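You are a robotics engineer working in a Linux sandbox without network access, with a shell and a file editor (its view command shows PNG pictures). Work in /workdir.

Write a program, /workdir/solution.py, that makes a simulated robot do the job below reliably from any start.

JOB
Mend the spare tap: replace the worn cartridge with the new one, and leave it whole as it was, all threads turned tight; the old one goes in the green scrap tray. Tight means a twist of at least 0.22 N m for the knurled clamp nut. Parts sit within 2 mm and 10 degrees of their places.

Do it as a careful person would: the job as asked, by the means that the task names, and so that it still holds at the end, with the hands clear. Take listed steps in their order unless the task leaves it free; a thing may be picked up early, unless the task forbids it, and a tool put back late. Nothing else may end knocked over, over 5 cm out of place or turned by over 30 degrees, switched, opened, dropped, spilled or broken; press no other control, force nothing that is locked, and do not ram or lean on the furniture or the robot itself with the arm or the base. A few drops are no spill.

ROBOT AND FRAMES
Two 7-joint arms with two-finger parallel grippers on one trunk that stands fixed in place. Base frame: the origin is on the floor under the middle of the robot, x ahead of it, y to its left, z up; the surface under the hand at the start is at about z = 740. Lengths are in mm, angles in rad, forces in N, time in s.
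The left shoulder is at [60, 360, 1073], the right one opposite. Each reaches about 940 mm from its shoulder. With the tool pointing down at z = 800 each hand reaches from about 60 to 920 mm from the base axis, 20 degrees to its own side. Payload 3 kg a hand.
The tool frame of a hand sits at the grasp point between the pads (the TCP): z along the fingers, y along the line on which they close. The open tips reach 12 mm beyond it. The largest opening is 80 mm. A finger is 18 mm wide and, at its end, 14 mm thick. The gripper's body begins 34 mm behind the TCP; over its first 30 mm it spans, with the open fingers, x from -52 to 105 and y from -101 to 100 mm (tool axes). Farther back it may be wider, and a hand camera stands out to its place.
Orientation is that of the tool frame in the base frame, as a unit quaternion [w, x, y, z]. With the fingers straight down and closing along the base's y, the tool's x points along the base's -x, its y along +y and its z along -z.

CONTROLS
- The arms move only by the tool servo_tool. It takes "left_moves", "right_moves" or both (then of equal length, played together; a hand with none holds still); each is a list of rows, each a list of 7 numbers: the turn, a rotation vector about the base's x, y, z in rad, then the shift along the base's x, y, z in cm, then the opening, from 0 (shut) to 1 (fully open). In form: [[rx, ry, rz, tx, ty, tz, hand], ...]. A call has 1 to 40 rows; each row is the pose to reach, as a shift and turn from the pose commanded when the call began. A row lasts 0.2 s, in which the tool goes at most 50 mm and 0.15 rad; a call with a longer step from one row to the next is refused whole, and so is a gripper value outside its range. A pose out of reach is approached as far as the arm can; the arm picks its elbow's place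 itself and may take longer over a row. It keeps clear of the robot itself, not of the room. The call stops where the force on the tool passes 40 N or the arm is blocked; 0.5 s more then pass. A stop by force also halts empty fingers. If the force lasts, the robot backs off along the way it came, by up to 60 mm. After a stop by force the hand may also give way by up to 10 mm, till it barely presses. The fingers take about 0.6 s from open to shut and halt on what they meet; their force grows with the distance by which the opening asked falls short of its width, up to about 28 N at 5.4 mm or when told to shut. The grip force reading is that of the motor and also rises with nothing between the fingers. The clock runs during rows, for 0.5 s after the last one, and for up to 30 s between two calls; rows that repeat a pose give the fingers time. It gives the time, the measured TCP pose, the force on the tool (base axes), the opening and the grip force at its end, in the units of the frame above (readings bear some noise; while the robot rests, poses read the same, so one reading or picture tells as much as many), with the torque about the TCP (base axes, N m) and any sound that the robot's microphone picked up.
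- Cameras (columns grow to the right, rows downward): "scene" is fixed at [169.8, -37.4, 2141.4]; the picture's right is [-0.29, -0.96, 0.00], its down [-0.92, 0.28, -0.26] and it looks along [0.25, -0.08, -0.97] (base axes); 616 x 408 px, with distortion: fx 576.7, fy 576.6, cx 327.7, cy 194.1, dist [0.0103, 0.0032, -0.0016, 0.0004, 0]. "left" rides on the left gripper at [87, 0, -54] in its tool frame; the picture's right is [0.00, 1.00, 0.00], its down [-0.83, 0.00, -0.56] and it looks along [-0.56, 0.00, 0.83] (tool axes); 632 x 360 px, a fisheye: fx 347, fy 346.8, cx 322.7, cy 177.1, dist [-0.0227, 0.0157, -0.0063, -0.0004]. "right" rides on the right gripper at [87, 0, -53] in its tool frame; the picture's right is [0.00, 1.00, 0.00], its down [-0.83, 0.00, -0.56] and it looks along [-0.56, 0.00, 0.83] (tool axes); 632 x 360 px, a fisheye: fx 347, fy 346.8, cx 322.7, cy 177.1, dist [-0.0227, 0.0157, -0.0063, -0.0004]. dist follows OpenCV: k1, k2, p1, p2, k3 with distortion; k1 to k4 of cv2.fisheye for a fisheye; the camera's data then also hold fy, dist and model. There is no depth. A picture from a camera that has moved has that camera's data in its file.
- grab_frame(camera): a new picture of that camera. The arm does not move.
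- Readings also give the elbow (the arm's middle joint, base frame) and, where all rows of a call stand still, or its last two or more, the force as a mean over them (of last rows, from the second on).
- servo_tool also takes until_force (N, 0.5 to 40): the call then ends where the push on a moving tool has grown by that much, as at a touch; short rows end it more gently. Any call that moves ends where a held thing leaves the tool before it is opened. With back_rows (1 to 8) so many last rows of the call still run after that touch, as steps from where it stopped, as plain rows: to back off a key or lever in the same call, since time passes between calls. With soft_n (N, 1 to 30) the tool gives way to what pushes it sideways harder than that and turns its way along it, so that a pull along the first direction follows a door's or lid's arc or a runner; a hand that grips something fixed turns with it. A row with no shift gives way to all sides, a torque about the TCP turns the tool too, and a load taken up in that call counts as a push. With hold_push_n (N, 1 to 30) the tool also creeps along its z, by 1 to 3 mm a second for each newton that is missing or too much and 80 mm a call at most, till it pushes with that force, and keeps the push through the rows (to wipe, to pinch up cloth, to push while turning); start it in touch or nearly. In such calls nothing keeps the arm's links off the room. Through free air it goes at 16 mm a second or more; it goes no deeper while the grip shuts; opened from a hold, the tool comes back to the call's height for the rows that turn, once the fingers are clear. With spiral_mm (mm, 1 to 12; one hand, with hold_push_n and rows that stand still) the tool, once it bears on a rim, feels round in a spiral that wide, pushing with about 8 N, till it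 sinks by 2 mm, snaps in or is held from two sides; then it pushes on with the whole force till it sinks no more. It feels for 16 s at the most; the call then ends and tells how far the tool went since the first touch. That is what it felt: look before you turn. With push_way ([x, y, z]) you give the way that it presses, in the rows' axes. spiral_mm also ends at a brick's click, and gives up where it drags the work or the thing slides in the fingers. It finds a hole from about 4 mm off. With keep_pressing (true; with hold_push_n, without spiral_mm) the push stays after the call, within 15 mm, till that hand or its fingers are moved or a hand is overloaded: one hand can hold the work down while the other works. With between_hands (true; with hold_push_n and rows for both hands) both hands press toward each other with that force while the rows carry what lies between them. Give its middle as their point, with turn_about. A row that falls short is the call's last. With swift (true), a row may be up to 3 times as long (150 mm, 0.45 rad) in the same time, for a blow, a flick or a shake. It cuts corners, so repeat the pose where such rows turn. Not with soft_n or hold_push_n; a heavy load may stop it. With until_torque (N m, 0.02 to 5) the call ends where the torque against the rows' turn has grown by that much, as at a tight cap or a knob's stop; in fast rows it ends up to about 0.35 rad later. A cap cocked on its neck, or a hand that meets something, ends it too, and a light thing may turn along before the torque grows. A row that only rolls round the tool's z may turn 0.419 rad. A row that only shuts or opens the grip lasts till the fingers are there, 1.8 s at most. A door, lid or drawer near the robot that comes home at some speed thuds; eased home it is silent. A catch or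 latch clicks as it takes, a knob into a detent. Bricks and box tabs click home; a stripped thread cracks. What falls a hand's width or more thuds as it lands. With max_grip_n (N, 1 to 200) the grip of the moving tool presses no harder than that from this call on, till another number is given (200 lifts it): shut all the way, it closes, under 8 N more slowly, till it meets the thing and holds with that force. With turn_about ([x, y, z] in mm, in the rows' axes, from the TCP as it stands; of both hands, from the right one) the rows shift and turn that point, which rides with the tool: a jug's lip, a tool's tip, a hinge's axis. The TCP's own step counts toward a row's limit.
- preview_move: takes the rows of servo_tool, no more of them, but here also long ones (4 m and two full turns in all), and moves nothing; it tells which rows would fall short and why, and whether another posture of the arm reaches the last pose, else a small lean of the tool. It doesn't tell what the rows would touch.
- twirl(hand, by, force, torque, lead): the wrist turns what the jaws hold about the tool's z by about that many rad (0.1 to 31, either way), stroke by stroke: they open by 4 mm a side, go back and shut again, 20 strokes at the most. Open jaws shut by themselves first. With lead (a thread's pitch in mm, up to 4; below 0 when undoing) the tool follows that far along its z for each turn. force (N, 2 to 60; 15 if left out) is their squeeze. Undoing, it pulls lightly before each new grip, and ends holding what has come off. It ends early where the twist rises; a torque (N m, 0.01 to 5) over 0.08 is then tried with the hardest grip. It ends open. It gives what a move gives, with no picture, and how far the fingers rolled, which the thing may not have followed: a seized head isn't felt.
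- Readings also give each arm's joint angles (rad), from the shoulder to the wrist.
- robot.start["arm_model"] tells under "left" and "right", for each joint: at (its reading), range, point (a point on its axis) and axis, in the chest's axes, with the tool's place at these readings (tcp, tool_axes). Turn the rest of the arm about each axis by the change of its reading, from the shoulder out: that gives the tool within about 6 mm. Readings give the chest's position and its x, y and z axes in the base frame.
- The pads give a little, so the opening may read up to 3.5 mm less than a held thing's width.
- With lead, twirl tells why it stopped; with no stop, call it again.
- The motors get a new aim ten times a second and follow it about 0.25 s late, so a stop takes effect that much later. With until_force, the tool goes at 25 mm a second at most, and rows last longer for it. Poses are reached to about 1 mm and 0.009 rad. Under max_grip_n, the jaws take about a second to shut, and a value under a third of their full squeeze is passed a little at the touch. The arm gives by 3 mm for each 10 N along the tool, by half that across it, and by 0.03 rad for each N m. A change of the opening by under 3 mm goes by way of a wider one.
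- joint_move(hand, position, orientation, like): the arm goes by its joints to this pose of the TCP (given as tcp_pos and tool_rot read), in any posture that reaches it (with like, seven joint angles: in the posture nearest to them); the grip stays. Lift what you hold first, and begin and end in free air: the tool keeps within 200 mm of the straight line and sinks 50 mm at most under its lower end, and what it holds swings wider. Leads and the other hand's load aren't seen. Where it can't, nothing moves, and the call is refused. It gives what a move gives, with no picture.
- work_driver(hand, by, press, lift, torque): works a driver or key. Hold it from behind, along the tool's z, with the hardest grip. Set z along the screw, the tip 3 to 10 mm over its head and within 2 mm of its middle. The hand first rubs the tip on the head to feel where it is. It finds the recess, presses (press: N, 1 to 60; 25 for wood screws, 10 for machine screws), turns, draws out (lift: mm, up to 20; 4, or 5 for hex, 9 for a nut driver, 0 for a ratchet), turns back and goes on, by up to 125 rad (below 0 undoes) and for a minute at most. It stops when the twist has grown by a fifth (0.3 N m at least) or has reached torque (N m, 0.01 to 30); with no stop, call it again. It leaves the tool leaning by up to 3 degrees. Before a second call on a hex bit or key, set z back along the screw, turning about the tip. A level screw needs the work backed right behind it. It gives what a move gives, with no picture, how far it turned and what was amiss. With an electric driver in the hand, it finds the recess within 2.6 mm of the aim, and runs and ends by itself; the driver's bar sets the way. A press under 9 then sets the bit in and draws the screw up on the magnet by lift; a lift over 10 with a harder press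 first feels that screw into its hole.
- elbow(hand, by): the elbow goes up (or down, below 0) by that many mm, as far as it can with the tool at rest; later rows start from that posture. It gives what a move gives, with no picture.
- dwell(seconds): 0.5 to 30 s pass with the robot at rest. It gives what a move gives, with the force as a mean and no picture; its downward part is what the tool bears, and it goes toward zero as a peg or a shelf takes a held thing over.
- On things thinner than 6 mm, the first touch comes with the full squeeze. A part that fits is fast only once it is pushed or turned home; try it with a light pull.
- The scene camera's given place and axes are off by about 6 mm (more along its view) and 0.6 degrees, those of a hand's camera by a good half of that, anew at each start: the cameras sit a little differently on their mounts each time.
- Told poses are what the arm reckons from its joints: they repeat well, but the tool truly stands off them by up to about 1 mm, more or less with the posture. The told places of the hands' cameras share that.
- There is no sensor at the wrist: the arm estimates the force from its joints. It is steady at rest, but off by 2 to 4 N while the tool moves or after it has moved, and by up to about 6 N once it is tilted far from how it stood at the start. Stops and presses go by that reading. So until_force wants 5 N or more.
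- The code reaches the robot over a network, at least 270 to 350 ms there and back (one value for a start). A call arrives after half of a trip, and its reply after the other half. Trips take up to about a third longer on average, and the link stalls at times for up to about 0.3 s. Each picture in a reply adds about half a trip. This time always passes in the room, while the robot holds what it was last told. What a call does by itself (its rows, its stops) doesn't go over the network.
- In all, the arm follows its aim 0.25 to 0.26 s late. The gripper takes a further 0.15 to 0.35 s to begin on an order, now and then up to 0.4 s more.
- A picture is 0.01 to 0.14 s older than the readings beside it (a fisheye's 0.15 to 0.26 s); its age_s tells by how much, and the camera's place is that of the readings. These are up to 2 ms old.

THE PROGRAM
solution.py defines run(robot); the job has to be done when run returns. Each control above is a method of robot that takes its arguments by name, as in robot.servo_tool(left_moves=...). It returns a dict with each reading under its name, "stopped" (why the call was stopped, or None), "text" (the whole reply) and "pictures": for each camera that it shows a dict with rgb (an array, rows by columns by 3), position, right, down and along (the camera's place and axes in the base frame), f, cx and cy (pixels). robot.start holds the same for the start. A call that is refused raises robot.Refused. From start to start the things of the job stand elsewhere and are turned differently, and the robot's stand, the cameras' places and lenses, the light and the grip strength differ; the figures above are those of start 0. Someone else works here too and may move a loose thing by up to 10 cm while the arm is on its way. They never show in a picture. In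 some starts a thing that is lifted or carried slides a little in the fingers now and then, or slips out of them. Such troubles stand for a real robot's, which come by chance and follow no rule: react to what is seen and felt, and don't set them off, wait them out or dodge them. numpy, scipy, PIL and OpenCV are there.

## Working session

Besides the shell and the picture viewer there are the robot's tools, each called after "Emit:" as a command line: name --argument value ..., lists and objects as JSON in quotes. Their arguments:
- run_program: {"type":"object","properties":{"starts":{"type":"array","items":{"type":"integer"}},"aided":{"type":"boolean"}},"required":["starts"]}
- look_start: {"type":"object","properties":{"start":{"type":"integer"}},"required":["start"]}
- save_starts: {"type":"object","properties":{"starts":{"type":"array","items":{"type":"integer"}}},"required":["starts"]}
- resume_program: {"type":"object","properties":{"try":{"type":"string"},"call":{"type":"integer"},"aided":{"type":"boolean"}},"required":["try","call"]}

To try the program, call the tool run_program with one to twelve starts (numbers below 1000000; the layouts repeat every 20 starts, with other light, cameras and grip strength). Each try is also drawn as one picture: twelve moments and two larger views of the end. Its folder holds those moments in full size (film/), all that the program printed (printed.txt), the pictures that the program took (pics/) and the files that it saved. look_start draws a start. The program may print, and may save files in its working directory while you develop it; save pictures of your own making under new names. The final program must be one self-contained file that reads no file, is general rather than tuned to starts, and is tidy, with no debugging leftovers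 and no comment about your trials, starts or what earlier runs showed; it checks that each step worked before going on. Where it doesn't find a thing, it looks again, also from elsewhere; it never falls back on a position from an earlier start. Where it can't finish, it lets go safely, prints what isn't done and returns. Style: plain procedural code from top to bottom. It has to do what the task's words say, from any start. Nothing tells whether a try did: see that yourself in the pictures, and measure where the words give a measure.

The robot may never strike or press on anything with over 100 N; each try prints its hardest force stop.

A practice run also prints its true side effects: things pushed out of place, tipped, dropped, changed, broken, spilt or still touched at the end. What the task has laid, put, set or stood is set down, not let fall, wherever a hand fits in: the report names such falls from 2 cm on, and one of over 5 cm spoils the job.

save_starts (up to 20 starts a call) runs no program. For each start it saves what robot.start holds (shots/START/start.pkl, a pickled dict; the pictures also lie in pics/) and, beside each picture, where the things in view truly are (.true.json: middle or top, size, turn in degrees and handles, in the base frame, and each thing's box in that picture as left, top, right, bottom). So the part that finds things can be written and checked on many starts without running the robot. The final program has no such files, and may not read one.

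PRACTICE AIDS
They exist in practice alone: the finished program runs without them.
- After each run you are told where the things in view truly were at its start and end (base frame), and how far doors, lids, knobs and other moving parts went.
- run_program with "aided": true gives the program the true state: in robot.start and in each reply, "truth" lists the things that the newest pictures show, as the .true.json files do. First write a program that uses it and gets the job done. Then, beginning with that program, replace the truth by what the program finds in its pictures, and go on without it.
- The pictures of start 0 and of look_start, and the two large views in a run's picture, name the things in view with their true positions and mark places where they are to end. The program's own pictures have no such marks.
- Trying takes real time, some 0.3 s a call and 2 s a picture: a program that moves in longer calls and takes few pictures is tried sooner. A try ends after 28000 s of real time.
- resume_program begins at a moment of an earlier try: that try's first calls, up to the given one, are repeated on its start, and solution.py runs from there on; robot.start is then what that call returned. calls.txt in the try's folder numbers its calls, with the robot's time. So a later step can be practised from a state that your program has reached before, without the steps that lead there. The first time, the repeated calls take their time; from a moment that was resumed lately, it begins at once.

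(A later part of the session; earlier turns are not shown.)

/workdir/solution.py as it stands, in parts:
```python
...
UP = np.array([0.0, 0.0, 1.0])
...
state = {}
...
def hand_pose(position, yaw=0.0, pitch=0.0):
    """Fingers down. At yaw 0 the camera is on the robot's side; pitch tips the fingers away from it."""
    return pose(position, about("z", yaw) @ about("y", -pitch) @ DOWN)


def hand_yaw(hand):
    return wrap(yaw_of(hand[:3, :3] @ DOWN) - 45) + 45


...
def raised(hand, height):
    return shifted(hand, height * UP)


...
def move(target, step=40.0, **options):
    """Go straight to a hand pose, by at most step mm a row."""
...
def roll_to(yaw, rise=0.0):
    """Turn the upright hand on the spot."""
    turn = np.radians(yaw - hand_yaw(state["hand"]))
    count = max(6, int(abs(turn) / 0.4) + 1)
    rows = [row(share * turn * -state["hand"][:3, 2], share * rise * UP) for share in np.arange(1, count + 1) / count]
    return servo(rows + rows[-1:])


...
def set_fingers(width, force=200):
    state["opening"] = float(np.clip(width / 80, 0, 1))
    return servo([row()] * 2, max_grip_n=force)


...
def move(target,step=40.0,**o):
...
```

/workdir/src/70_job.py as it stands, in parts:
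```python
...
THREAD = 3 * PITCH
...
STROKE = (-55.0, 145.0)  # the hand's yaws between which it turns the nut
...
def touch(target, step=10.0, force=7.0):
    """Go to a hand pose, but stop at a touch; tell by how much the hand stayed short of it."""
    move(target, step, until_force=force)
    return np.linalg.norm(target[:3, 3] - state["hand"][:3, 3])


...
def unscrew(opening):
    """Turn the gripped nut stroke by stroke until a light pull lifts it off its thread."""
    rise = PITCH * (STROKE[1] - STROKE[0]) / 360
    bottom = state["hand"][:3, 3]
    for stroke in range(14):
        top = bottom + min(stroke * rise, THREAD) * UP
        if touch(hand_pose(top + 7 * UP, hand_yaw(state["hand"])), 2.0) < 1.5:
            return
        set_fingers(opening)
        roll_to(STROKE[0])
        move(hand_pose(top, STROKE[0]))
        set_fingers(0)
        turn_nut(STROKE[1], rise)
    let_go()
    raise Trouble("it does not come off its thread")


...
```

```bash
cd /workdir; ls runs | tail -12; grep -n "" runs/034_start43/log.txt | sed -n 1,140p | cut -c1-220
```

```text
031_start38
031_start39
032_start36
033_start16
033_start2
033_start7
034_start40
034_start41
034_start42
034_start43
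034_start45
034_start47
1:     t=0 [ 457.4 -361.7 1069.2] y0 t0 F[0.0, 0.0, 0.0] Tz0.00 w80.0 g0 q[-0.  -0.5  0.   2.5  0.   1.1 -0. ] el=-358  
2:     t=3 [ 457.3 -362.2 1069.2] y0 t0 F[1.4, -1.4, 0.5] Tz0.01 w80.0 g0 q[-0.  -0.5  0.   2.5  0.   1.1 -0. ] el=-359  
3:@ 1 survey_bench body
4:     t=4 [ 449.8 -269.2 1120.1] y-0 t15 F[-1.1, -0.5, 0.4] Tz0.04 w80.0 g0 q[ 0.1 -0.3  0.1  2.2  0.1  1.5  0.2] el=-351  
5:     shot 0
6:     t=8 [ 480.5   -0.1 1120. ] y0 t15 F[1.4, -0.4, 0.1] Tz0.11 w80.0 g0 q[0.3 0.1 0.4 1.8 0.1 1.5 0.6] el=-297  
7:     shot 1
8:   search body standing q=0.52 c=[ 609.7 -224.   807.7] yaw -0.0 tilt 0.0  TRUE body(c=[610.0, -225.0, 808.0] yaw -90 tilt 0) 1.5s
9:   search body standing q=0.60 c=[ 609.  -221.4  807.7] yaw -0.2 tilt 0.0  TRUE body(c=[610.0, -225.0, 808.0] yaw -90 tilt 0) 1.4s
10:     t=14 [ 608.9 -184.5  999.5] y-50 t0 F[1.0, 0.6, 0.9] Tz-0.03 w80.0 g0 q[ 0.1  0.2  0.2  2.1 -0.   0.9  1.2] el=-327  
11:     shot 2
12:     t=18 [ 609.  -182.3  955. ] y20 t0 F[0.0, -0.9, 1.1] Tz0.21 w80.0 g0 q[ 0.   0.2  0.3  2.1 -0.1  0.8  0. ] el=-330  
13:     shot 3
14:     t=21 [ 609.7 -183.6  989.5] y100 t0 F[-0.5, 0.1, -0.6] Tz0.03 w80.0 g0 q[-0.1  0.2  0.4  2.1 -0.1  0.9 -1.4] el=-339  
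15:     shot 4
16:     t=25 [ 609.  -183.8  954.6] y165 t0 F[2.3, 0.9, 1.6] Tz0.04 w80.0 g0 q[-0.2  0.3  0.5  2.1 -0.2  0.8 -2.5] el=-347  
17:     shot 5
18:   search tray standing q=0.78 c=[692.7  43.9 754. ] yaw 0.6 tilt 0.0  TRUE tray(c=[697.0, 42.0, 754.0] yaw -179 tilt 0) 
19:   search new standing q=0.59 c=[ 761.1 -108.3  779. ] yaw 67.8 tilt 0.0  TRUE new(c=[763.0, -110.0, 779.0] yaw 158 tilt 0) 
20:@ 13 take_off lever
21:# pick lever
22:   plan_grasp lever cost 2.7 hand [ 608.6 -185.   903.7] y0 lean 3 fall 0.0 0.1s
23:     t=35 [ 606.1 -184.4  955.1] y-0 t3 F[0.5, 0.1, -0.4] Tz0.10 w40.0 g0 q[ 0.1  0.2  0.2  2.1 -0.1  0.8  0.4] el=-326  
24:     t=36 [ 606.8 -185.5  948.1] y0 t3 F[1.1, -0.3, 0.9] Tz0.09 w40.0 g0 q[ 0.1  0.2  0.2  2.1 -0.1  0.7  0.4] el=-326  
25:     shot 6
26:   confirm body True q=0.46 c=[ 609.1 -222.9  807.7] yaw 0.2 tilt 0.0  TRUE body(c=[610.0, -225.0, 808.0] yaw -90 tilt 0) 
27:     t=40 [ 607.5 -185.1  903.8] y0 t3 F[1.6, 0.1, 1.4] Tz0.01 w40.0 g0 q[ 0.1  0.3  0.2  2.2 -0.1  0.6  0.4] el=-321  
28:     t=41 [ 607.5 -185.1  904. ] y0 t3 F[0.7, -1.6, 1.3] Tz-0.02 w25.4 g24 q[ 0.1  0.3  0.2  2.2 -0.1  0.6  0.4] el=-321  
29:     t=44 [ 607.5 -184.5  940. ] y0 t3 F[2.0, -0.2, -0.8] Tz0.02 w25.4 g24 q[ 0.1  0.2  0.2  2.2 -0.1  0.7  0.4] el=-325  
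30:     shot 7
31:   check_grasp lever True q=0.43 c=[ 574.8 -184.5  937. ] yaw -0.1 tilt 3.3 | grasp [-0.7  0.  13.1] yaw -1.0 tilt 179.9 was [-0.7  0.  13.8] yaw 0.5 tilt 180.0 TRUE lever(c=[576.0, -186.0, 938.0] yaw -90 tilt 3) 
32:# set_down lever
33:   plan_rest lever cost 22.7 hand [593.6 -10.7 753.8] y30 lean 0 fall 0.0 0.1s
34:     t=48 [593.8 -10.6 940. ] y30 t0 F[0.7, -2.8, -1.8] Tz-0.08 w25.2 g24 q[ 0.3  0.4  0.3  1.9 -0.2  0.9  0.2] el=-277  
35:     t=50 [593.4 -11.2 788.7] y30 t0 F[0.6, 0.0, -1.9] Tz0.07 w25.2 g24 q[ 0.3  0.7  0.3  1.8 -0.3  0.6  0.2] el=-254  
36:     shot 8
37:   check_grasp lever True q=0.46 c=[565.1 -27.7 787.8] yaw 30.2 tilt 0.3 | grasp [-0.7  0.  13.1] yaw -0.0 tilt 179.8 was [-0.7  0.  13.8] yaw 0.5 tilt 180.0 TRUE lever(c=[567.0, -29.0, 788.0] yaw -60 tilt 1) 
38:     t=53 [593.8 -10.6 761.8] y30 t0 F[1.4, 0.6, 0.9] Tz0.02 w25.2 g24 q[ 0.3  0.8  0.2  1.8 -0.3  0.6  0.2] el=-250  
39:     t=56 [593.4 -10.7 753.5] y30 t0 F[1.6, 1.3, 1.0] Tz0.10 w25.2 g24 q[ 0.3  0.8  0.2  1.8 -0.3  0.6  0.2] el=-248 STOP stopped in row 7: TOUCH 
40:     t=57 [593.4 -10.6 753.4] y30 t0 F[1.7, 0.9, 1.2] Tz0.10 w39.2 g0 q[ 0.3  0.8  0.2  1.8 -0.3  0.6  0.3] el=-246  
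41:     t=59 [593.4 -10.5 803.7] y30 t0 F[2.0, 0.6, -0.6] Tz-0.08 w39.2 g0 q[ 0.3  0.7  0.3  1.9 -0.3  0.7  0.2] el=-255  
42:     shot 9
43:   confirm lever True q=0.58 c=[565.1 -26.7 752. ] yaw 30.5 tilt 0.0  TRUE lever(c=[567.0, -28.0, 752.0] yaw -60 tilt 0) 
44:@ 28 take_off lever
45:@ 28 take_off dome
46:# pick dome
47:   plan_grasp dome cost 0.3 hand [ 608.9 -184.9  876.2] y30 lean 0 fall 0.0 0.3s
48:     t=62 [593.2 -10.7 941.3] y30 t0 F[3.0, 0.4, 0.4] Tz-0.07 w71.2 g0 q[ 0.3  0.4  0.3  1.9 -0.2  0.9  0.2] el=-278  
49:     t=64 [ 609.3 -184.7  940.9] y30 t0 F[0.2, -0.1, 0.8] Tz0.00 w71.2 g0 q[ 0.   0.3  0.3  2.1 -0.1  0.8 -0.1] el=-331  
50:     t=66 [ 609.2 -184.9  920.6] y30 t0 F[0.9, -0.3, 0.3] Tz0.06 w71.2 g0 q[ 0.1  0.3  0.3  2.1 -0.1  0.8 -0.1] el=-329  
51:     shot 10
52:   confirm body True q=0.54 c=[ 609.  -222.9  807.7] yaw 0.2 tilt 0.0  TRUE body(c=[610.0, -225.0, 808.0] yaw -90 tilt 0) 
53:     t=69 [ 609.  -184.2  876.7] y30 t0 F[0.0, -1.6, 0.7] Tz-0.01 w71.2 g0 q[ 0.1  0.4  0.2  2.1 -0.1  0.7 -0.1] el=-328  
54:     t=71 [ 609.3 -185.3  877.2] y30 t1 F[3.7, -4.3, 1.0] Tz0.08 w57.6 g24 q[ 0.1  0.4  0.2  2.1 -0.1  0.7 -0.1] el=-329  
55:     t=75 [ 608.4 -184.3  953. ] y30 t0 F[0.5, -0.3, -0.9] Tz-0.01 w57.6 g24 q[ 0.   0.2  0.3  2.1 -0.1  0.8 -0.2] el=-331  
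56:     shot 11
57:   check_grasp dome True q=0.52 c=[ 607.9 -184.6  944.1] yaw 0.3 tilt 0.6 | grasp [ 0.5  0.  30.4] yaw -30.0 tilt 179.6 was [ 0.2  0.  30.5] yaw -63.4 tilt 180.0 TRUE dome(c=[609.0, -186.0, 944.0] yaw -90 tilt 1) 
58:# set_down dome
59:   plan_rest dome cost 23.6 hand [708.9 -64.8 770.5] y90 lean 0 fall 0.0 1.3s
60:     t=80 [708.9 -65.1 953.1] y90 t0 F[0.8, -0.4, -0.9] Tz-0.09 w57.6 g24 q[ 0.1  0.7  0.4  1.5 -0.3  1.1 -1. ] el=-298  
61:     t=82 [708.5 -64.7 805. ] y90 t0 F[1.6, -0.1, -1.9] Tz0.02 w57.6 g24 q[ 0.2  0.9  0.3  1.5 -0.3  0.8 -1. ] el=-287  
62:     shot 12
63:   check_grasp dome True q=0.47 c=[708.5 -65.2 796.8] yaw 60.0 tilt 0.9 | grasp [ 0.2 -0.  29.7] yaw -30.0 tilt 179.1 was [ 0.2  0.  30.5] yaw -63.4 tilt 180.0 TRUE dome(c=[710.0, -66.0, 797.0] yaw -30 tilt 0) 
64:     t=85 [709.6 -64.5 779. ] y90 t0 F[0.8, 0.0, 0.9] Tz-0.07 w57.6 g23 q[ 0.2  0.9  0.3  1.5 -0.4  0.8 -1. ] el=-284  
65:     t=88 [709.5 -65.3 770.2] y90 t0 F[1.1, -0.6, 1.8] Tz0.06 w57.6 g24 q[ 0.2  1.   0.3  1.5 -0.4  0.8 -1. ] el=-283 STOP stopped in row 7: TOUCH 
66:     t=89 [709.4 -65.2 770.4] y90 t0 F[-0.3, -0.6, 1.7] Tz-0.14 w71.6 g0 q[ 0.2  1.   0.3  1.5 -0.4  0.8 -1. ] el=-282  
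67:     t=91 [708.2 -65.1 820.3] y90 t0 F[2.1, -3.2, -0.6] Tz0.02 w71.6 g0 q[ 0.2  0.9  0.3  1.5 -0.3  0.8 -1. ] el=-289  
68:     shot 13
69:   confirm dome True q=0.71 c=[709.4 -65.  761.5] yaw 60.0 tilt 0.0  TRUE dome(c=[710.0, -66.0, 761.0] yaw -29 tilt 0) 
70:@ 44 take_off dome
71:@ 44 take_off nut
72:# pick nut
73:   plan_grasp nut cost 0.3 hand [ 608.9 -184.9  876.7] y30 lean 0 fall 0.0 0.2s
74:     t=94 [708.8 -64.8 922.2] y90 t0 F[2.7, 0.9, -0.1] Tz-0.02 w63.6 g0 q[ 0.1  0.7  0.4  1.5 -0.3  1.  -1. ] el=-296  
75:     t=97 [ 609.3 -185.7  921.2] y30 t0 F[2.4, -0.3, 1.0] Tz-0.05 w63.6 g0 q[ 0.1  0.3  0.2  2.1 -0.1  0.7 -0.1] el=-327  
76:     shot 14
77:   confirm body True q=0.56 c=[ 609.  -223.   807.7] yaw 0.2 tilt 0.0  TRUE body(c=[610.0, -225.0, 808.0] yaw -90 tilt 0) 
78:     t=100 [ 608.1 -184.3  876.8] y30 t0 F[1.1, 0.4, -0.2] Tz0.20 w63.6 g0 q[ 0.1  0.4  0.2  2.1 -0.1  0.7 -0.1] el=-325  
79:     t=102 [ 608.6 -185.5  876.3] y30 t0 F[0.6, -2.7, -0.4] Tz-0.19 w49.8 g24 q[ 0.1  0.4  0.2  2.1 -0.1  0.7 -0.1] el=-325  
80:# unscrew 
81:     t=104 [ 608.6 -185.5  876.3] y30 t0 F[2.3, -1.9, -0.5] Tz0.04 w49.8 g24 q[ 0.1  0.4  0.2  2.1 -0.1  0.7 -0.1] el=-325 STOP stopped in row 3: TOUCH 
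82:     t=106 [ 608.4 -184.7  876.3] y30 t0 F[0.9, 0.0, 0.6] Tz0.00 w62.8 g0 q[ 0.1  0.4  0.2  2.1 -0.1  0.7 -0.1] el=-325  
83:     t=108 [ 608.4 -184.5  876.2] y-55 t0 F[1.7, -1.2, 0.3] Tz-0.01 w62.8 g0 q[ 0.3  0.4 -0.   2.1  0.   0.7  1.3] el=-300  
84:     t=110 [ 608.7 -185.4  876.3] y-55 t0 F[-0.2, 0.0, 0.6] Tz-0.06 w62.8 g0 q[ 0.3  0.4 -0.   2.1  0.   0.7  1.3] el=-300  
85:     t=112 [ 609.  -185.   876.3] y-55 t0 F[3.6, 3.8, -0.6] Tz-0.04 w50.0 g23 q[ 0.3  0.4 -0.   2.1  0.   0.6  1.3] el=-300  
86:     t=115 [ 609.5 -185.3  877.2] y145 t1 F[5.8, 2.1, 0.7] Tz0.11 w50.0 g24 q[-0.2  0.4  0.5  2.1 -0.3  0.7 -2. ] el=-362  
87:     t=116 [ 609.5 -185.2  877.3] y145 t1 F[5.0, 1.3, 1.8] Tz0.05 w50.0 g24 q[-0.2  0.4  0.5  2.1 -0.3  0.7 -2. ] el=-361 STOP stopped in row 3: TOUCH 
88:     t=118 [ 609.5 -185.2  877.3] y145 t1 F[-0.3, -0.2, -0.3] Tz-0.04 w63.0 g0 q[-0.2  0.4  0.5  2.1 -0.3  0.7 -2. ] el=-361  
89:     t=121 [ 608.3 -185.4  878.1] y-55 t1 F[-0.4, 0.0, 0.7] Tz0.03 w63.0 g0 q[ 0.4  0.4 -0.   2.1  0.   0.6  1.3] el=-298  
90:     t=122 [ 608.7 -185.8  876.6] y-55 t0 F[1.4, 0.2, 0.7] Tz0.19 w63.0 g0 q[ 0.4  0.4 -0.   2.1  0.   0.6  1.3] el=-297  
91:     t=125 [ 609.  -185.   876.8] y-55 t0 F[3.7, 2.1, -0.8] Tz0.14 w50.0 g24 q[ 0.4  0.4 -0.   2.1  0.   0.6  1.3] el=-297  
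92:     t=128 [ 609.1 -185.   878.1] y145 t1 F[3.8, 1.4, 3.2] Tz0.05 w50.0 g24 q[-0.2  0.4  0.5  2.1 -0.3  0.7 -2. ] el=-360  
93:     t=129 [ 609.1 -185.   878.1] y145 t1 F[0.2, -1.0, 2.1] Tz-0.06 w50.0 g24 q[-0.2  0.4  0.5  2.1 -0.3  0.7 -2. ] el=-360 STOP stopped in row 3: TOUCH 
94:     t=130 [ 608.3 -185.7  878. ] y145 t0 F[1.4, 0.3, -0.3] Tz-0.05 w63.2 g0 q[-0.2  0.4  0.5  2.1 -0.3  0.7 -2. ] el=-360  
95:     t=133 [ 609.2 -186.2  878.2] y-55 t1 F[0.3, -0.1, 0.0] Tz0.06 w63.2 g0 q[ 0.4  0.4 -0.1  2.1  0.   0.6  1.2] el=-298  
96:     t=135 [ 608.2 -184.8  878.3] y-55 t0 F[1.0, -0.6, 0.1] Tz-0.10 w63.2 g0 q[ 0.4  0.4 -0.1  2.1  0.   0.7  1.3] el=-297  
97:     t=137 [ 608.5 -184.6  878.4] y-55 t0 F[4.3, 0.0, -0.8] Tz0.01 w49.6 g24 q[ 0.4  0.4 -0.1  2.1  0.   0.7  1.3] el=-297  
98:     t=140 [ 609.3 -185.1  879.4] y145 t0 F[6.1, -0.1, 2.4] Tz-0.04 w49.2 g23 q[-0.2  0.4  0.5  2.1 -0.3  0.7 -2. ] el=-359  
99:     t=141 [ 609.3 -185.1  879.4] y146 t0 F[2.6, -0.3, 1.5] Tz-0.03 w49.2 g23 q[-0.2  0.4  0.5  2.1 -0.3  0.7 -2. ] el=-359 STOP stopped in row 3: TOUCH 
100:     t=143 [ 608.2 -185.6  879.4] y145 t0 F[2.0, -1.1, 1.2] Tz-0.03 w63.2 g0 q[-0.2  0.4  0.5  2.1 -0.3  0.7 -2. ] el=-359  
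101:     t=146 [ 608.3 -184.5  879.3] y-55 t0 F[0.4, -1.5, -0.3] Tz0.03 w63.2 g0 q[ 0.4  0.4 -0.1  2.1  0.   0.6  1.2] el=-296  
102:     t=147 [ 608.4 -186.2  879. ] y-55 t0 F[0.0, -0.7, 2.1] Tz-0.15 w63.2 g0 q[ 0.4  0.4 -0.1  2.1  0.   0.7  1.3] el=-297  
103:     t=150 [ 609.  -185.4  879.4] y-55 t0 F[6.0, 2.6, 0.3] Tz-0.04 w49.6 g24 q[ 0.4  0.4 -0.1  2.1  0.   0.7  1.2] el=-297  
104:     t=152 [ 608.8 -185.   880.2] y145 t0 F[2.7, 1.4, 2.9] Tz0.07 w49.6 g24 q[-0.2  0.4  0.5  2.1 -0.3  0.7 -2. ] el=-357  
105:     t=154 [ 608.8 -185.   880.2] y145 t0 F[0.5, -1.6, 0.3] Tz0.03 w49.6 g24 q[-0.2  0.4  0.5  2.1 -0.3  0.7 -2. ] el=-357 STOP stopped in row 4: TOUCH 
106:     t=156 [ 608.3 -186.2  880.3] y145 t0 F[0.8, 0.5, 2.0] Tz-0.10 w63.6 g0 q[-0.2  0.4  0.5  2.1 -0.3  0.7 -2. ] el=-357  
107:     t=159 [ 608.8 -185.9  880. ] y-55 t0 F[2.4, -0.8, -0.5] Tz0.04 w63.6 g0 q[ 0.4  0.4 -0.1  2.1  0.   0.7  1.2] el=-297  
108:     t=160 [ 608.8 -186.   880. ] y-55 t0 F[1.7, -1.4, -0.5] Tz0.00 w63.6 g0 q[ 0.4  0.4 -0.1  2.1  0.   0.7  1.2] el=-297  
109:     t=162 [ 608.8 -185.   880. ] y-55 t0 F[4.5, 0.8, 0.0] Tz-0.02 w49.8 g24 q[ 0.4  0.4 -0.1  2.1  0.   0.7  1.2] el=-296  
110:     t=165 [ 608.8 -185.1  881.3] y145 t0 F[3.9, -0.2, 1.2] Tz0.11 w49.8 g24 q[-0.2  0.4  0.5  2.1 -0.3  0.7 -2. ] el=-356  
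111:     t=167 [ 608.8 -185.1  881.3] y146 t0 F[4.7, -1.0, -0.7] Tz0.03 w49.8 g24 q[-0.2  0.4  0.5  2.1 -0.3  0.7 -2. ] el=-356 STOP stopped in row 3: TOUCH 
112:     t=168 [ 608.2 -185.6  881.3] y145 t0 F[1.6, 0.7, 0.4] Tz0.14 w62.8 g0 q[-0.2  0.4  0.5  2.1 -0.3  0.7 -2. ] el=-355  
113:     t=171 [ 607.9 -185.1  881.6] y-55 t0 F[1.4, -0.6, 0.0] Tz0.05 w62.8 g0 q[ 0.4  0.4 -0.1  2.1  0.   0.7  1.3] el=-297  
114:     t=172 [ 609.4 -186.   880.3] y-55 t0 F[2.5, 1.6, 0.2] Tz0.08 w62.8 g0 q[ 0.4  0.4 -0.1  2.1  0.   0.7  1.2] el=-297  
115:     t=175 [ 609.6 -185.8  880.5] y-55 t0 F[2.1, 0.9, -0.5] Tz0.03 w49.8 g25 q[ 0.4  0.4 -0.1  2.1  0.   0.7  1.2] el=-297  
116:     t=178 [ 608.6 -184.8  881.4] y145 t0 F[-0.3, -0.1, -0.2] Tz-0.15 w49.8 g24 q[-0.2  0.4  0.5  2.1 -0.3  0.7 -2. ] el=-356  
117:     t=180 [ 608.9 -187.   886.9] y145 t0 F[3.2, -0.1, -1.5] Tz-0.13 w49.8 g24 q[-0.2  0.4  0.5  2.1 -0.3  0.7 -2. ] el=-356  
118:     t=181 [ 609.1 -187.   887.3] y145 t0 F[1.2, -0.4, 0.5] Tz-0.08 w64.0 g0 q[-0.2  0.4  0.5  2.1 -0.3  0.7 -2. ] el=-356  
119:     t=184 [ 608.8 -186.9  887.7] y-55 t0 F[1.0, -1.6, 0.2] Tz0.03 w64.0 g0 q[ 0.4  0.3 -0.1  2.1  0.   0.7  1.3] el=-300  
120:     t=185 [ 609.  -185.6  881. ] y-55 t0 F[0.3, -1.0, 0.2] Tz0.18 w64.0 g0 q[ 0.4  0.4 -0.   2.1  0.   0.7  1.2] el=-297  
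121:     t=188 [ 609.2 -185.5  881.2] y-55 t0 F[-0.2, -1.3, 0.6] Tz0.19 w50.0 g24 q[ 0.4  0.4 -0.   2.1  0.   0.7  1.2] el=-297  
122:     t=191 [ 609.5 -186.   881.8] y145 t1 F[2.0, -3.8, 1.3] Tz-0.04 w49.6 g23 q[-0.2  0.4  0.5  2.1 -0.3  0.7 -2. ] el=-357  
123:     t=192 [ 609.  -185.8  881.8] y145 t0 F[2.4, -1.3, 0.6] Tz0.04 w49.6 g24 q[-0.2  0.4  0.5  2.1 -0.3  0.7 -2. ] el=-358 STOP stopped in row 4: TOUCH 
124:     t=194 [ 608.6 -185.2  881.7] y145 t0 F[0.2, -0.6, -0.4] Tz0.03 w63.6 g0 q[-0.2  0.4  0.5  2.1 -0.3  0.7 -2. ] el=-359  
125:     t=197 [ 608.1 -185.   881.5] y-55 t0 F[1.8, -0.8, 0.6] Tz0.00 w63.6 g0 q[ 0.4  0.4 -0.1  2.1  0.   0.7  1.2] el=-298  
126:     t=198 [ 608.8 -185.9  881.7] y-55 t0 F[0.2, -0.9, 0.5] Tz0.09 w63.6 g0 q[ 0.4  0.4 -0.1  2.1  0.   0.7  1.2] el=-298  
127:     t=200 [ 609.  -185.9  880.5] y-55 t0 F[-2.4, -3.3, 1.7] Tz0.03 w49.8 g24 q[ 0.4  0.4 -0.1  2.1  0.   0.7  1.2] el=-297  
128:     t=203 [ 607.8 -184.4  882.1] y145 t1 F[-5.0, 1.8, 0.5] Tz0.08 w49.8 g24 q[-0.2  0.4  0.5  2.1 -0.3  0.7 -2. ] el=-357  
129:     t=204 [ 610.3 -186.7  887.1] y145 t1 F[1.7, 0.2, -2.1] Tz0.14 w49.4 g22 q[-0.2  0.4  0.5  2.1 -0.3  0.7 -2. ] el=-356  
130:     t=206 [ 610.3 -186.6  887.1] y145 t1 F[0.9, 0.1, -0.7] Tz0.08 w63.4 g0 q[-0.2  0.4  0.5  2.1 -0.3  0.7 -2. ] el=-356  
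131:     t=209 [ 609.9 -186.3  887.4] y-55 t1 F[0.3, -1.1, 0.4] Tz0.00 w63.4 g0 q[ 0.4  0.3 -0.1  2.1  0.   0.7  1.3] el=-300  
132:     t=210 [ 608.9 -186.4  881. ] y-55 t0 F[1.9, -0.2, 1.3] Tz0.00 w63.4 g0 q[ 0.4  0.4 -0.   2.1  0.   0.7  1.2] el=-299  
133:     t=212 [ 608.9 -186.2  881. ] y-55 t0 F[0.7, -0.5, 1.0] Tz-0.06 w50.0 g24 q[ 0.4  0.4 -0.   2.1  0.   0.7  1.2] el=-299  
134:     t=215 [ 608.  -185.7  882.2] y145 t0 F[-3.2, -0.1, 2.3] Tz-0.22 w49.8 g23 q[-0.2  0.4  0.5  2.1 -0.3  0.7 -2. ] el=-357  
135:     t=217 [ 608.1 -185.9  882.1] y145 t0 F[-0.7, -0.4, 0.8] Tz0.13 w49.8 g23 q[-0.2  0.4  0.5  2.1 -0.3  0.7 -2. ] el=-357 STOP stopped in row 4: TOUCH 
136:     t=219 [ 608.1 -185.9  882.1] y145 t0 F[-0.1, -1.4, 0.2] Tz0.15 w62.8 g0 q[-0.2  0.4  0.5  2.1 -0.3  0.7 -2. ] el=-357  
137:     t=222 [ 607.7 -185.7  882.7] y-55 t0 F[1.4, -0.7, -0.3] Tz-0.07 w62.8 g0 q[ 0.4  0.3 -0.   2.1  0.   0.7  1.2] el=-298  
138:     t=223 [ 608.7 -185.5  880.5] y-55 t0 F[-1.3, -1.1, -0.3] Tz-0.04 w62.8 g0 q[ 0.4  0.4 -0.1  2.1  0.   0.7  1.3] el=-297  
139:     t=225 [ 608.  -185.9  880.2] y-55 t0 F[-3.7, -2.5, 1.2] Tz-0.02 w49.6 g24 q[ 0.4  0.4 -0.1  2.1  0.   0.7  1.3] el=-297  
140:     t=228 [ 606.5 -184.1  880.8] y146 t1 F[-6.9, 3.6, 1.2] Tz0.09 w49.6 g24 q[-0.2  0.4  0.5  2.1 -0.3  0.7 -2. ] el=-357  
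```

```bash
cd /workdir; cp -r src dev/src_v5; python3 - <<'E'
p='src/70_job.py'; s=open(p).read()
old='''    for stroke in range(14):
        top = bottom + min(stroke * rise, THREAD) * UP
        if touch(hand_pose(top + 7 * UP, hand_yaw(state["hand"])), 2.0) < 1.5:
            return
        set_fingers(opening)
        roll_to(STROKE[0])
        move(hand_pose(top, STROKE[0]))
'''
new='''    for stroke in range(14):
        pulled = raised(state["hand"], 8)
        touch(pulled, 2.0)
        if state["hand"][2, 3] > pulled[2, 3] - 4:
            return
        set_fingers(opening)
        roll_to(STROKE[0])
        move(hand_pose(bottom + min(stroke * rise, THREAD) * UP, STROKE[0]))
'''
assert old in s; open(p,'w').write(s.replace(old,new))
E
dev/build.sh; awk 'length>120' solution.py | wc -l; python3 -m pyflakes solution.py 2>&1 | head; cat src/60_plan.py
```

```text
1761 solution.py
0
python3.13: No module named pyflakes
# ---------------------------------------------------------------- planning

ROOM = 10.0
SPARE_OPENING = 14.0
STEEPEST = 70.0
RANK = 1000.0
GRIPPER = skin_of([block((-24, -104, -64), (24, 104, -32)), block((-54, -23, -84), (-24, 23, -35)),
                   block((24, -28, -88), (108, 28, -35)), block((-40, -108, -108), (40, 108, -64), spacing=15),
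                   turned([(0, -270, 0), (70, -270, 0), (58, -108, 0), (0, -108, 0)], spacing=20)])

TAP_TOP = [turned([(0, 100, 0), (85, 100, 0), (85, 190, 0), (0, 190, 0)])]

# Where a part may be gripped: on which of its shapes, how far along it, how wide it is there, and how far
# the TCP stays back and aside. The first grip is the one by which it is taken off and put on.
CARTRIDGE_GRIPS = [(1, 68, 10, 0, 0), (1, 62, 10, 6, 0), (0, 47, 24.2, 0, 0), (0, 47, 24.2, 6, 0), (0, 20, 34.2, 6, 0)]
GRIPS = {"old": CARTRIDGE_GRIPS, "new": CARTRIDGE_GRIPS,
         "ring": [(0, 6, 34.2, 8, 0), (0, 4.5, 34.2, 2, 0), (0, 5.5, 34.2, 9, 6), (0, 5.5, 34.2, 9, -6)],
         "nut": [(0, 20, 49.2, 7, 0), (0, 13, 49.2, 0, 0), (0, 13, 49.2, 6, 0), (0, 6, 49.2, 4, 0)],
         "dome": [(0, 24, 57.4, 5.5, 0), (0, 20, 57.4, 0, 0), (0, 14, 57.4, 5, 0), (0, 7, 57.4, 0, 0)],
         "lever": [(0, 9.4, 25.6, 4, 0), (0, 9.4, 25.6, 9, 0), (1, 38, 13.6, 4, 0), (1, 38, 13.6, 8, 0),
                   (1, 54, 15.6, 7, 0)]}

# How far from upright a part may be set down, to settle on its base by itself.
SLACK = {"old": 20, "new": 20, "ring": 60, "nut": 30, "dome": 25, "lever": 45}


def hand_points(hand, width):
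    return np.r_[apply(hand, GRIPPER), skin_of(finger_shapes(hand, width))]


def load_points(hand):
    return apply(hand @ state["grasp"], SKINS[state["held"]]) if state["held"] else np.zeros((0, 3))


def gaps(points, obstacles):
    """How near the points come to strange things on the bench, to the leaflet or a wall, and to each obstacle."""
    height = points[:, 2] - TABLE
    low = points[height < 60]
    clutter = np.hypot(np.maximum(on_map("to_clutter", low), 0), np.maximum(low[:, 2] - TABLE - 45, 0))
    tall = 0.3 * (on_map("to_tall", points[::3] - np.outer(height[::3], (0.25, 0, 0))) + 8)
    found = [clutter.min(initial=ROOM), tall.min()]
    points = points[height < 260]
    points = points[np.argsort(points[:, 2])]
    for shape in obstacles:
        middle = apply(shape["at"], (shape["low"] + shape["high"]) / 2)
        reach = np.abs(shape["at"][:3, :3]) @ (shape["high"] - shape["low"]) / 2 + ROOM
        near = points[:np.searchsorted(points[:, 2], middle[2] + reach[2])]
        near = near[(np.abs(near[:, 0] - middle[0]) < reach[0]) & (np.abs(near[:, 1] - middle[1]) < reach[1])]
        found.append(distance([shape], near).min() if len(near) else ROOM)
    return np.array(found)


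def crowding(hands, width, obstacles):
    """0 where the hand has room at all these poses, more the nearer it comes to things, infinite where it hits."""
    own, least = hand_points(np.eye(4), width), np.inf
    for some in filter(None, (hands[:1], hands[1:])):
        points = np.concatenate([apply(hand, own) for hand in some])
        least = np.minimum(least, gaps(points, obstacles))
        if least.min() < 0 or points[:, 2].min() < TABLE:
            return np.inf
    short = np.maximum(ROOM - least, 0)
    return np.sum(short + short ** 3 / 40)


def mishap(hand, words):
    """A setback that is held against hand poses like this one from now on."""
    state["mishaps"].append(hand)
    return Setback(words)


def cheapest(options, more_cost, patience=250):
    """The option that costs least, once more_cost is added to its own; None if none can be done."""
    def own_cost(option):
        blame = sum(0.5 ** (apart_in_plan(option["hand"], hand) / 25) for hand in state["mishaps"])
        return option["cost"] + (60 * blame ** 3 + 40 * blame if blame < 2.5 else np.inf)

    best, least, too_far = None, np.inf, []
    for tried, option in enumerate(sorted(options, key=own_cost)):
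        if own_cost(option) >= least or best and tried > patience:
            break
        total = own_cost(option) + more_cost(option)
        if total < least and len(too_far) < 30 and all(apart(option["hand"], hand) > 25 for hand in too_far):
            if in_reach(option["hand"]):
                best, least = option, total
            else:
                too_far.append(option["hand"])
    return best


def posture_cost(hand):
    yaw = hand_yaw(hand)
    return abs(yaw - 35) / 15 + hand_lean(hand) / 8 if -76 < yaw < 200 and hand_lean(hand) < STEEPEST else np.inf


def way_down(hand):
    return [raised(hand, height) for height in (0, 25, 50, 90, 130)]


def way_in(hand, back):
    """The poses on the way to a hand pose, the last first: down to a place so far behind it, then along the fingers."""
    return [backed(hand, length) for length in np.arange(0, back - 10, 15)] + way_down(backed(hand, back))


def obstacles_now():
    """All known things and, while a part is missing, the space on top of the tap, where it may be."""
    missing = "body" in state["at"] and not all(is_known(name) for name in SEAT)
    return scene(state["held"]) + (placed(TAP_TOP, state["at"]["body"]) if missing else [])


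def moving_points(hand):
    return np.r_[hand_points(hand, max(state["width"], 80 * state["opening"])), load_points(hand)]


def level_for(hands, height):
    """How high the hand has to be, at these attitudes, to pass that far over the bench."""
    return TABLE + height + max(hand[2, 3] - moving_points(hand)[:, 2].min() for hand in hands)


def plan_route(start, target, height):
    """A way over the top of things: up, across at the lowest level above this height that is clear, and down."""
    if apart_in_plan(start, target) < 8:
        return [start, target]
    obstacles, turning_place, least = obstacles_now(), state["turning_place"], np.inf
    base = max(min(start[2, 3], TABLE + 240), target[2, 3], level_for([start, target], height))
    for level, detour in lattice(base + np.array([0, 20, 45, 75, 110, 150]), [0, 1]):
        cost = (level - base) / 15 + 3 * detour
        if cost < least:
            stops = [(turning_place, start), (turning_place, target)] * int(detour) + [(target[:2, 3], target)]
            across = [raised(start, max(0.0, level - start[2, 3]))]
            across += [pose((*place, level), hand[:3, :3]) for place, hand in stops]
            short = ROOM - np.min([gaps(moving_points(hand), obstacles) for hand in poses_along(across, 20)], axis=0)
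            cost += np.sum(np.maximum(short, 0) ** 2)
            if cost < least:
                least, route = cost, [start, *across, target]
    return route


def travel(target, *onward):
    """Go to a hand pose, clear of all things, in a posture that also serves for the poses onward from there."""
    route = plan_route(state["hand"], target, 220 if state["bumped"] or "body" not in state["at"] else 90)
    expected = strain(state["joints"], [*route, *onward])
    if len(route) > 2 and expected > 0.1:
        top = raised(route[0], max(0.0, level_for(route[:1], 220) - route[0][2, 3]))
        high_route = plan_route(top, target, 200)
        swivel, remaining = plan_swivel(postures(state["joints"], [route[0], top])[-1], [*high_route, *onward])
        if remaining < expected - 0.1 and not move(top, 30.0):
            route = high_route
            for joints in swivel[::-2][::-1]:
                swivel_to(joints)
    for before, hand in zip(route, route[1:]):
        if apart(before, hand) > 0.5:
            state["bumped"] = bool(move(hand, 30.0 if state["held"] else 45.0))
            if state["bumped"] or apart(state["hand"], hand) > 12:
                move(before, 20.0)
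                raise mishap(target, "the arm did not get through")


def seat_hands(name, grasp):
    """The hand poses that would hold a part so gripped at its seat."""
    yaws = {"lever": [0], "old": [0, 180], "new": [0, 180]}.get(name, range(0, 360, 15))
    hands = [state["at"]["body"] @ pose(SEAT[name][:3, 3], about("z", yaw)) @ inverse(grasp) for yaw in yaws]
    return [hand for hand in hands if hand_lean(hand) < 12 and -60 < hand_yaw(hand) < 150]


def ups_in_part(tilts, side, raises):
    """The directions in a part that point up when it is tilted so far with that side up, and then
    turned so far about its axis as to raise a handle."""
    tilts, raises = np.radians(tilts), np.radians(raises)
    sides = np.outer(np.cos(raises), side) - np.outer(np.sin(raises), (1, 0, 0))
    return np.sin(tilts)[:, None] * sides + np.outer(np.cos(tilts), UP)


def rests(name, grasp, width):
    """Ways to set a part so gripped down at the origin, the best first: the hand, and the pose that the part
    settles in. Standing it up ranks before laying it on its side, and that before leaving it upside down."""
    lever, hand, held = name == "lever", inverse(grasp), hand_pose((0, 0, 0)) @ grasp
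    side = unit(held[2, :3] * [not lever, 1, 0] + [0, 1e-4, 0])
    gripper = hand_points(hand, width + 8)
    for rank, tilt, slack in ((1, 0, SLACK[name]), (1 if name == "old" else 2, 90, 20 if lever else 10), (3, 180, 10)):
        offs, raises = lattice(np.arange(-slack, slack + 1, 5), (0, 15, 30, 45, 60) if lever else [0]).T
        ups = ups_in_part(tilt + offs, side, raises)
        leans = np.degrees(np.arccos(np.clip(ups @ held[2, :3], -1, 1)))
        bottoms = (SKINS[name] @ ups.T).min(0)
        falls = np.maximum(0.5 + bottoms - (gripper @ ups.T).min(0), 0)
        costs = np.where((leans < 56) & (falls < 10), np.abs(offs) + raises / 10 + 3 * falls + leans / 8, np.inf)
        final = ups_in_part([173], side, [-90]) if lever and rank == 3 else ups_in_part([tilt], side, [0])
        for i in np.argsort(costs)[:min(4, np.isfinite(costs).sum())]:
            part = pose(turn=swing(held[:3, :3] @ ups[i], UP)) @ held
            settled = pose(turn=swing(part[:3, :3] @ final[0], UP)) @ part
            yield dict(cost=rank * RANK + costs[i], rank=rank, fall=falls[i],
                       hand=raised(part @ hand, falls[i] - bottoms[i] - part[2, 3]),
                       settled=raised(settled, -apply(settled, SKINS[name])[:, 2].min()))


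def can_close(name, T, hand, width):
    """Whether the fingers shut to this width on a part at T without meeting the bench or more of the part."""
    points = hand_points(hand, width)
    return points[:, 2].min() > TABLE and distance(placed(SHAPES[name], T), points[len(GRIPPER):]).min() > -1.5


def grasps(name, T, worst_rank):
    """Ways to grip a part that lies at T. Those by which it can be put on rank first, then the
    others by how well it can be set down from them."""
    options = []
    for number, (index, height, width, back, aside) in enumerate(GRIPS[name] if worst_rank else GRIPS[name][:1]):
        shape = SHAPES[name][index]
        frame = T @ shape["at"]
        axis, spot = frame[:3, 2], apply(frame, (0, 0, height))
        square = "field" not in shape
        first = frame[:3, 1] if square or abs(axis[2]) > 0.95 else unit(np.cross(axis, UP))
        for angle in np.radians(np.arange(0, 360, 90 if square else 15)):
            across = rotation(axis * angle) @ first
            down = unit(across * across[2] - UP)
            pitched = [rotation(across * np.radians(pitch)) @ down
                       for pitch in (0, 20, -20, 32, -32, 44, -44, 54, -54, 66, -66)]
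            for way in [-axis] + (pitched if worst_rank else []):
                hand = pose(spot, np.array([np.cross(across, way), across, way]).T) @ pose((aside, 0, -back))
                if abs(across[2]) < 0.65 and posture_cost(hand) < np.inf:
                    grasp = inverse(hand) @ T
                    fitting = number == 0 and way @ axis < -0.999 and bool(seat_hands(name, grasp))
                    twist = abs(wrap(yaw_of(DOWN @ grasp[:3, :3]))) if name == "lever" else 0
                    if fitting and twist < 20:
                        options.append(dict(cost=posture_cost(hand) + twist, rank=0, hand=hand, width=width))
                    elif worst_rank and can_close(name, T, hand, width):
                        rest = next(rests(name, grasp, width), None)
                        if rest and rest["rank"] <= worst_rank:
                            options.append(dict(rest, cost=rest["cost"] + posture_cost(hand), hand=hand, width=width))
    return options


def passes(name, poses, obstacles):
    """Whether a part gets from the first of these poses through the others without running into things."""
    skin = apply(poses[0], SKINS[name])
    sides = SKINS[name][skin[:, 2] > skin[:, 2].min() + 3]
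    first = gaps(apply(poses[0], sides), obstacles)[1:]
    later = gaps(np.concatenate([apply(T, sides) for T in poses[1:]]), obstacles)[1:]
    return np.all(later > np.minimum(first, 0) - 1.5)


def plan_grasp(name, T, worst_rank, ignoring=None):
    """How to grip a part that lies at T, and from how far back to come to it."""
    others = scene(name, "body", ignoring) + placed(tap_shapes(), state["at"]["body"])
    obstacles = others + placed(SHAPES[name], T)

    def more_cost(option):
        hand = option["hand"]
        hands = way_in(hand, option["back"])
        if near_tap(T[:3, 3], 25):
            return crowding(hands + way_down(hand), option["opening"], obstacles)
        cost = crowding(hands, option["opening"], obstacles)
        return cost if cost < np.inf and passes(name, [step @ inverse(hand) @ T for step in hands], others) else np.inf

    return cheapest([dict(option, cost=option["cost"] + cost, opening=option["width"] + spare, back=back)
                     for option in grasps(name, T, worst_rank) for spare, back, cost in
                     ((SPARE_OPENING, 45, 0), (SPARE_OPENING, 90, 15), (7, 45, 30), (7, 90, 45))], more_cost)


def plan_nudge(name):
    """How to bring a part into the open with the shut fingers: by a push from the side or, if it is
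    flat or rolls, by pressing on its top."""
    T, others = pose_of(name), scene(name)
    skin, middle = apply(T, SKINS[name]), middle_of(name, T)
    low, high = skin[:, 2].min(), skin[:, 2].max()
    rolls = name != "lever" and abs(T[2, 2]) < 0.3
    options, outcomes = [], {}
    for heading, length in itertools.product(range(0, 360, 15), (25, 50, 80, 120)):
        way = about("z", heading)[:, 0]
        goal = middle + length * way
        if (not passes(name, [shifted(T, step * way) for step in range(0, length + 1, 8)], others)
                or on_map("to_edge", goal) < min(on_map("to_edge", middle), 50)):
            continue
        fall = low - floor_at(goal)
        room = min(distance(others, [goal + 70 * UP])[0], on_map("to_tall", goal) - 30)
        end_cost = length / 8 + fall + max(0.0, 90 - room)
        behind = 21 - ((skin - middle) @ way)[np.abs((skin - middle) @ np.cross(UP, way)) < 17].min()
        starts = [(middle - behind * way, 0.75 * low + 0.25 * high, 0)]
        if rolls and abs(way @ T[:3, 2]) < 0.3:
            starts += [(apply(T, (0, 0, min(15, SHAPES[name][0]["high"][2] / 2))), high, 20)]
        elif name == "ring":
            starts += [(middle, high, 20), (middle + 13 * way, high, 30)]
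        pitches = (0, 22, -22, -40, -55, -68)
        for (spot, height, cost), yaw, pitch in itertools.product(starts, range(-75, 196, 15), pitches):
            hand = backed(hand_pose((*spot[:2], height + 9 * abs(np.sin(np.radians(pitch)))), yaw, pitch), 12)
            options.append(dict(cost=cost + end_cost + posture_cost(hand) + abs(wrap(yaw - heading, 90)) / 3,
                                hand=hand, shift=(length + 8) * way, on_top=height == high,
                                end=shifted(T, length * way - fall * UP), key=(heading, length)))

    def more_cost(option):
        hand, shift = option["hand"], option["shift"]
        swept = [shifted(hand, share * shift) for share in (0.25, 0.5, 0.75)]
        cost = crowding(way_in(hand, 70) + swept + way_in(shifted(hand, shift), 70), 0, others)
        if cost < np.inf:
            cost += crowding(way_in(raised(hand, 1), 70), 0, placed(SHAPES[name], T)) / 10
        if cost < np.inf and option["key"] not in outcomes:
            outcomes[option["key"]] = plan_grasp(name, option["end"], 3)
        return cost + (0 if outcomes.get(option["key"]) else RANK - np.linalg.norm(shift))

    return cheapest(options, more_cost, 10000)


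def free_spots(name):
    """Places on the bench to lay a part aside, with their costs: near the tap, but
    not beyond its spout, and far from edges and other things."""
    span = np.arange(-300, 301, 20)
    spots = state["at"]["body"][:3, 3] + lattice(span, span, [0])
    size = np.hypot(*SKINS[name][:, :2].T).max() if name != "lever" else 45
    taken = skin_of(scene(name))[::3, :2]
    to_things = np.array([np.linalg.norm(taken - spot[:2], axis=1).min() for spot in spots])
    free = np.min([to_things, on_map("to_clutter", spots) - 30, on_map("to_tall", spots) - 60], axis=0) - size
    to_edge = on_map("to_edge", spots)
    from_tap = apply(inverse(state["at"]["body"]), spots)
    stretch = np.linalg.norm((spots - arm_axes(state["joints"])[0][0])[:, :2], axis=1)
    costs = (np.linalg.norm(from_tap, axis=1) / 12 + 8 * (from_tap[:, 1] < -60) + np.maximum(stretch - 700, 0) / 4
             + np.maximum(130 - to_edge, 0) / 3 + np.maximum(30 - free, 0)
             + (not state["fitting"]) * np.maximum(100 - free, 0) / 3)
    return [(costs[i], spots[i]) for i in np.flatnonzero((free > 10) & (to_edge > size + 25) & (stretch < 790))]


def tray_spots():
    offsets = lattice([-10, 0, 10], [-10, 0, 10], [4])
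    return [(np.linalg.norm(offset), apply(state["at"]["tray"], offset)) for offset in offsets]


def plan_rest(name, spots):
    """Where and how to set the held part down, so that it is easier to grip the next time."""
    obstacles, width = scene(name), state["width"]
    middle = SKINS[name].mean(0)
    for rest in rests(name, state["grasp"], width):
        centred = pose(-apply(rest["settled"], middle) * [1, 1, 0])
        options = [dict(cost=cost + posture_cost(turned_there @ rest["hand"]), fall=rest["fall"], rank=rest["rank"],
                        hand=turned_there @ rest["hand"], settled=turned_there @ rest["settled"])
                   for cost, spot in spots for yaw in range(-70, 200, 20)
                   for turned_there in [pose(spot, about("z", yaw)) @ centred]]
        failed = []

        def more_cost(option):
            T = option["settled"]
            cost = crowding(way_down(option["hand"]), width + 8, obstacles)
            if cost == np.inf or not passes(name, [raised(T, 200), T], obstacles):
                return np.inf
            if name == "old" or len(failed) < 60 and all(apart(T, other) > 30 for other in failed):
                if name == "old" or plan_grasp(name, T, rest["rank"] - 1):
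                    return cost
                failed.append(T)
            return cost + RANK

        best = cheapest(options, more_cost, 2500)
        if best:
            return best
    return None
```

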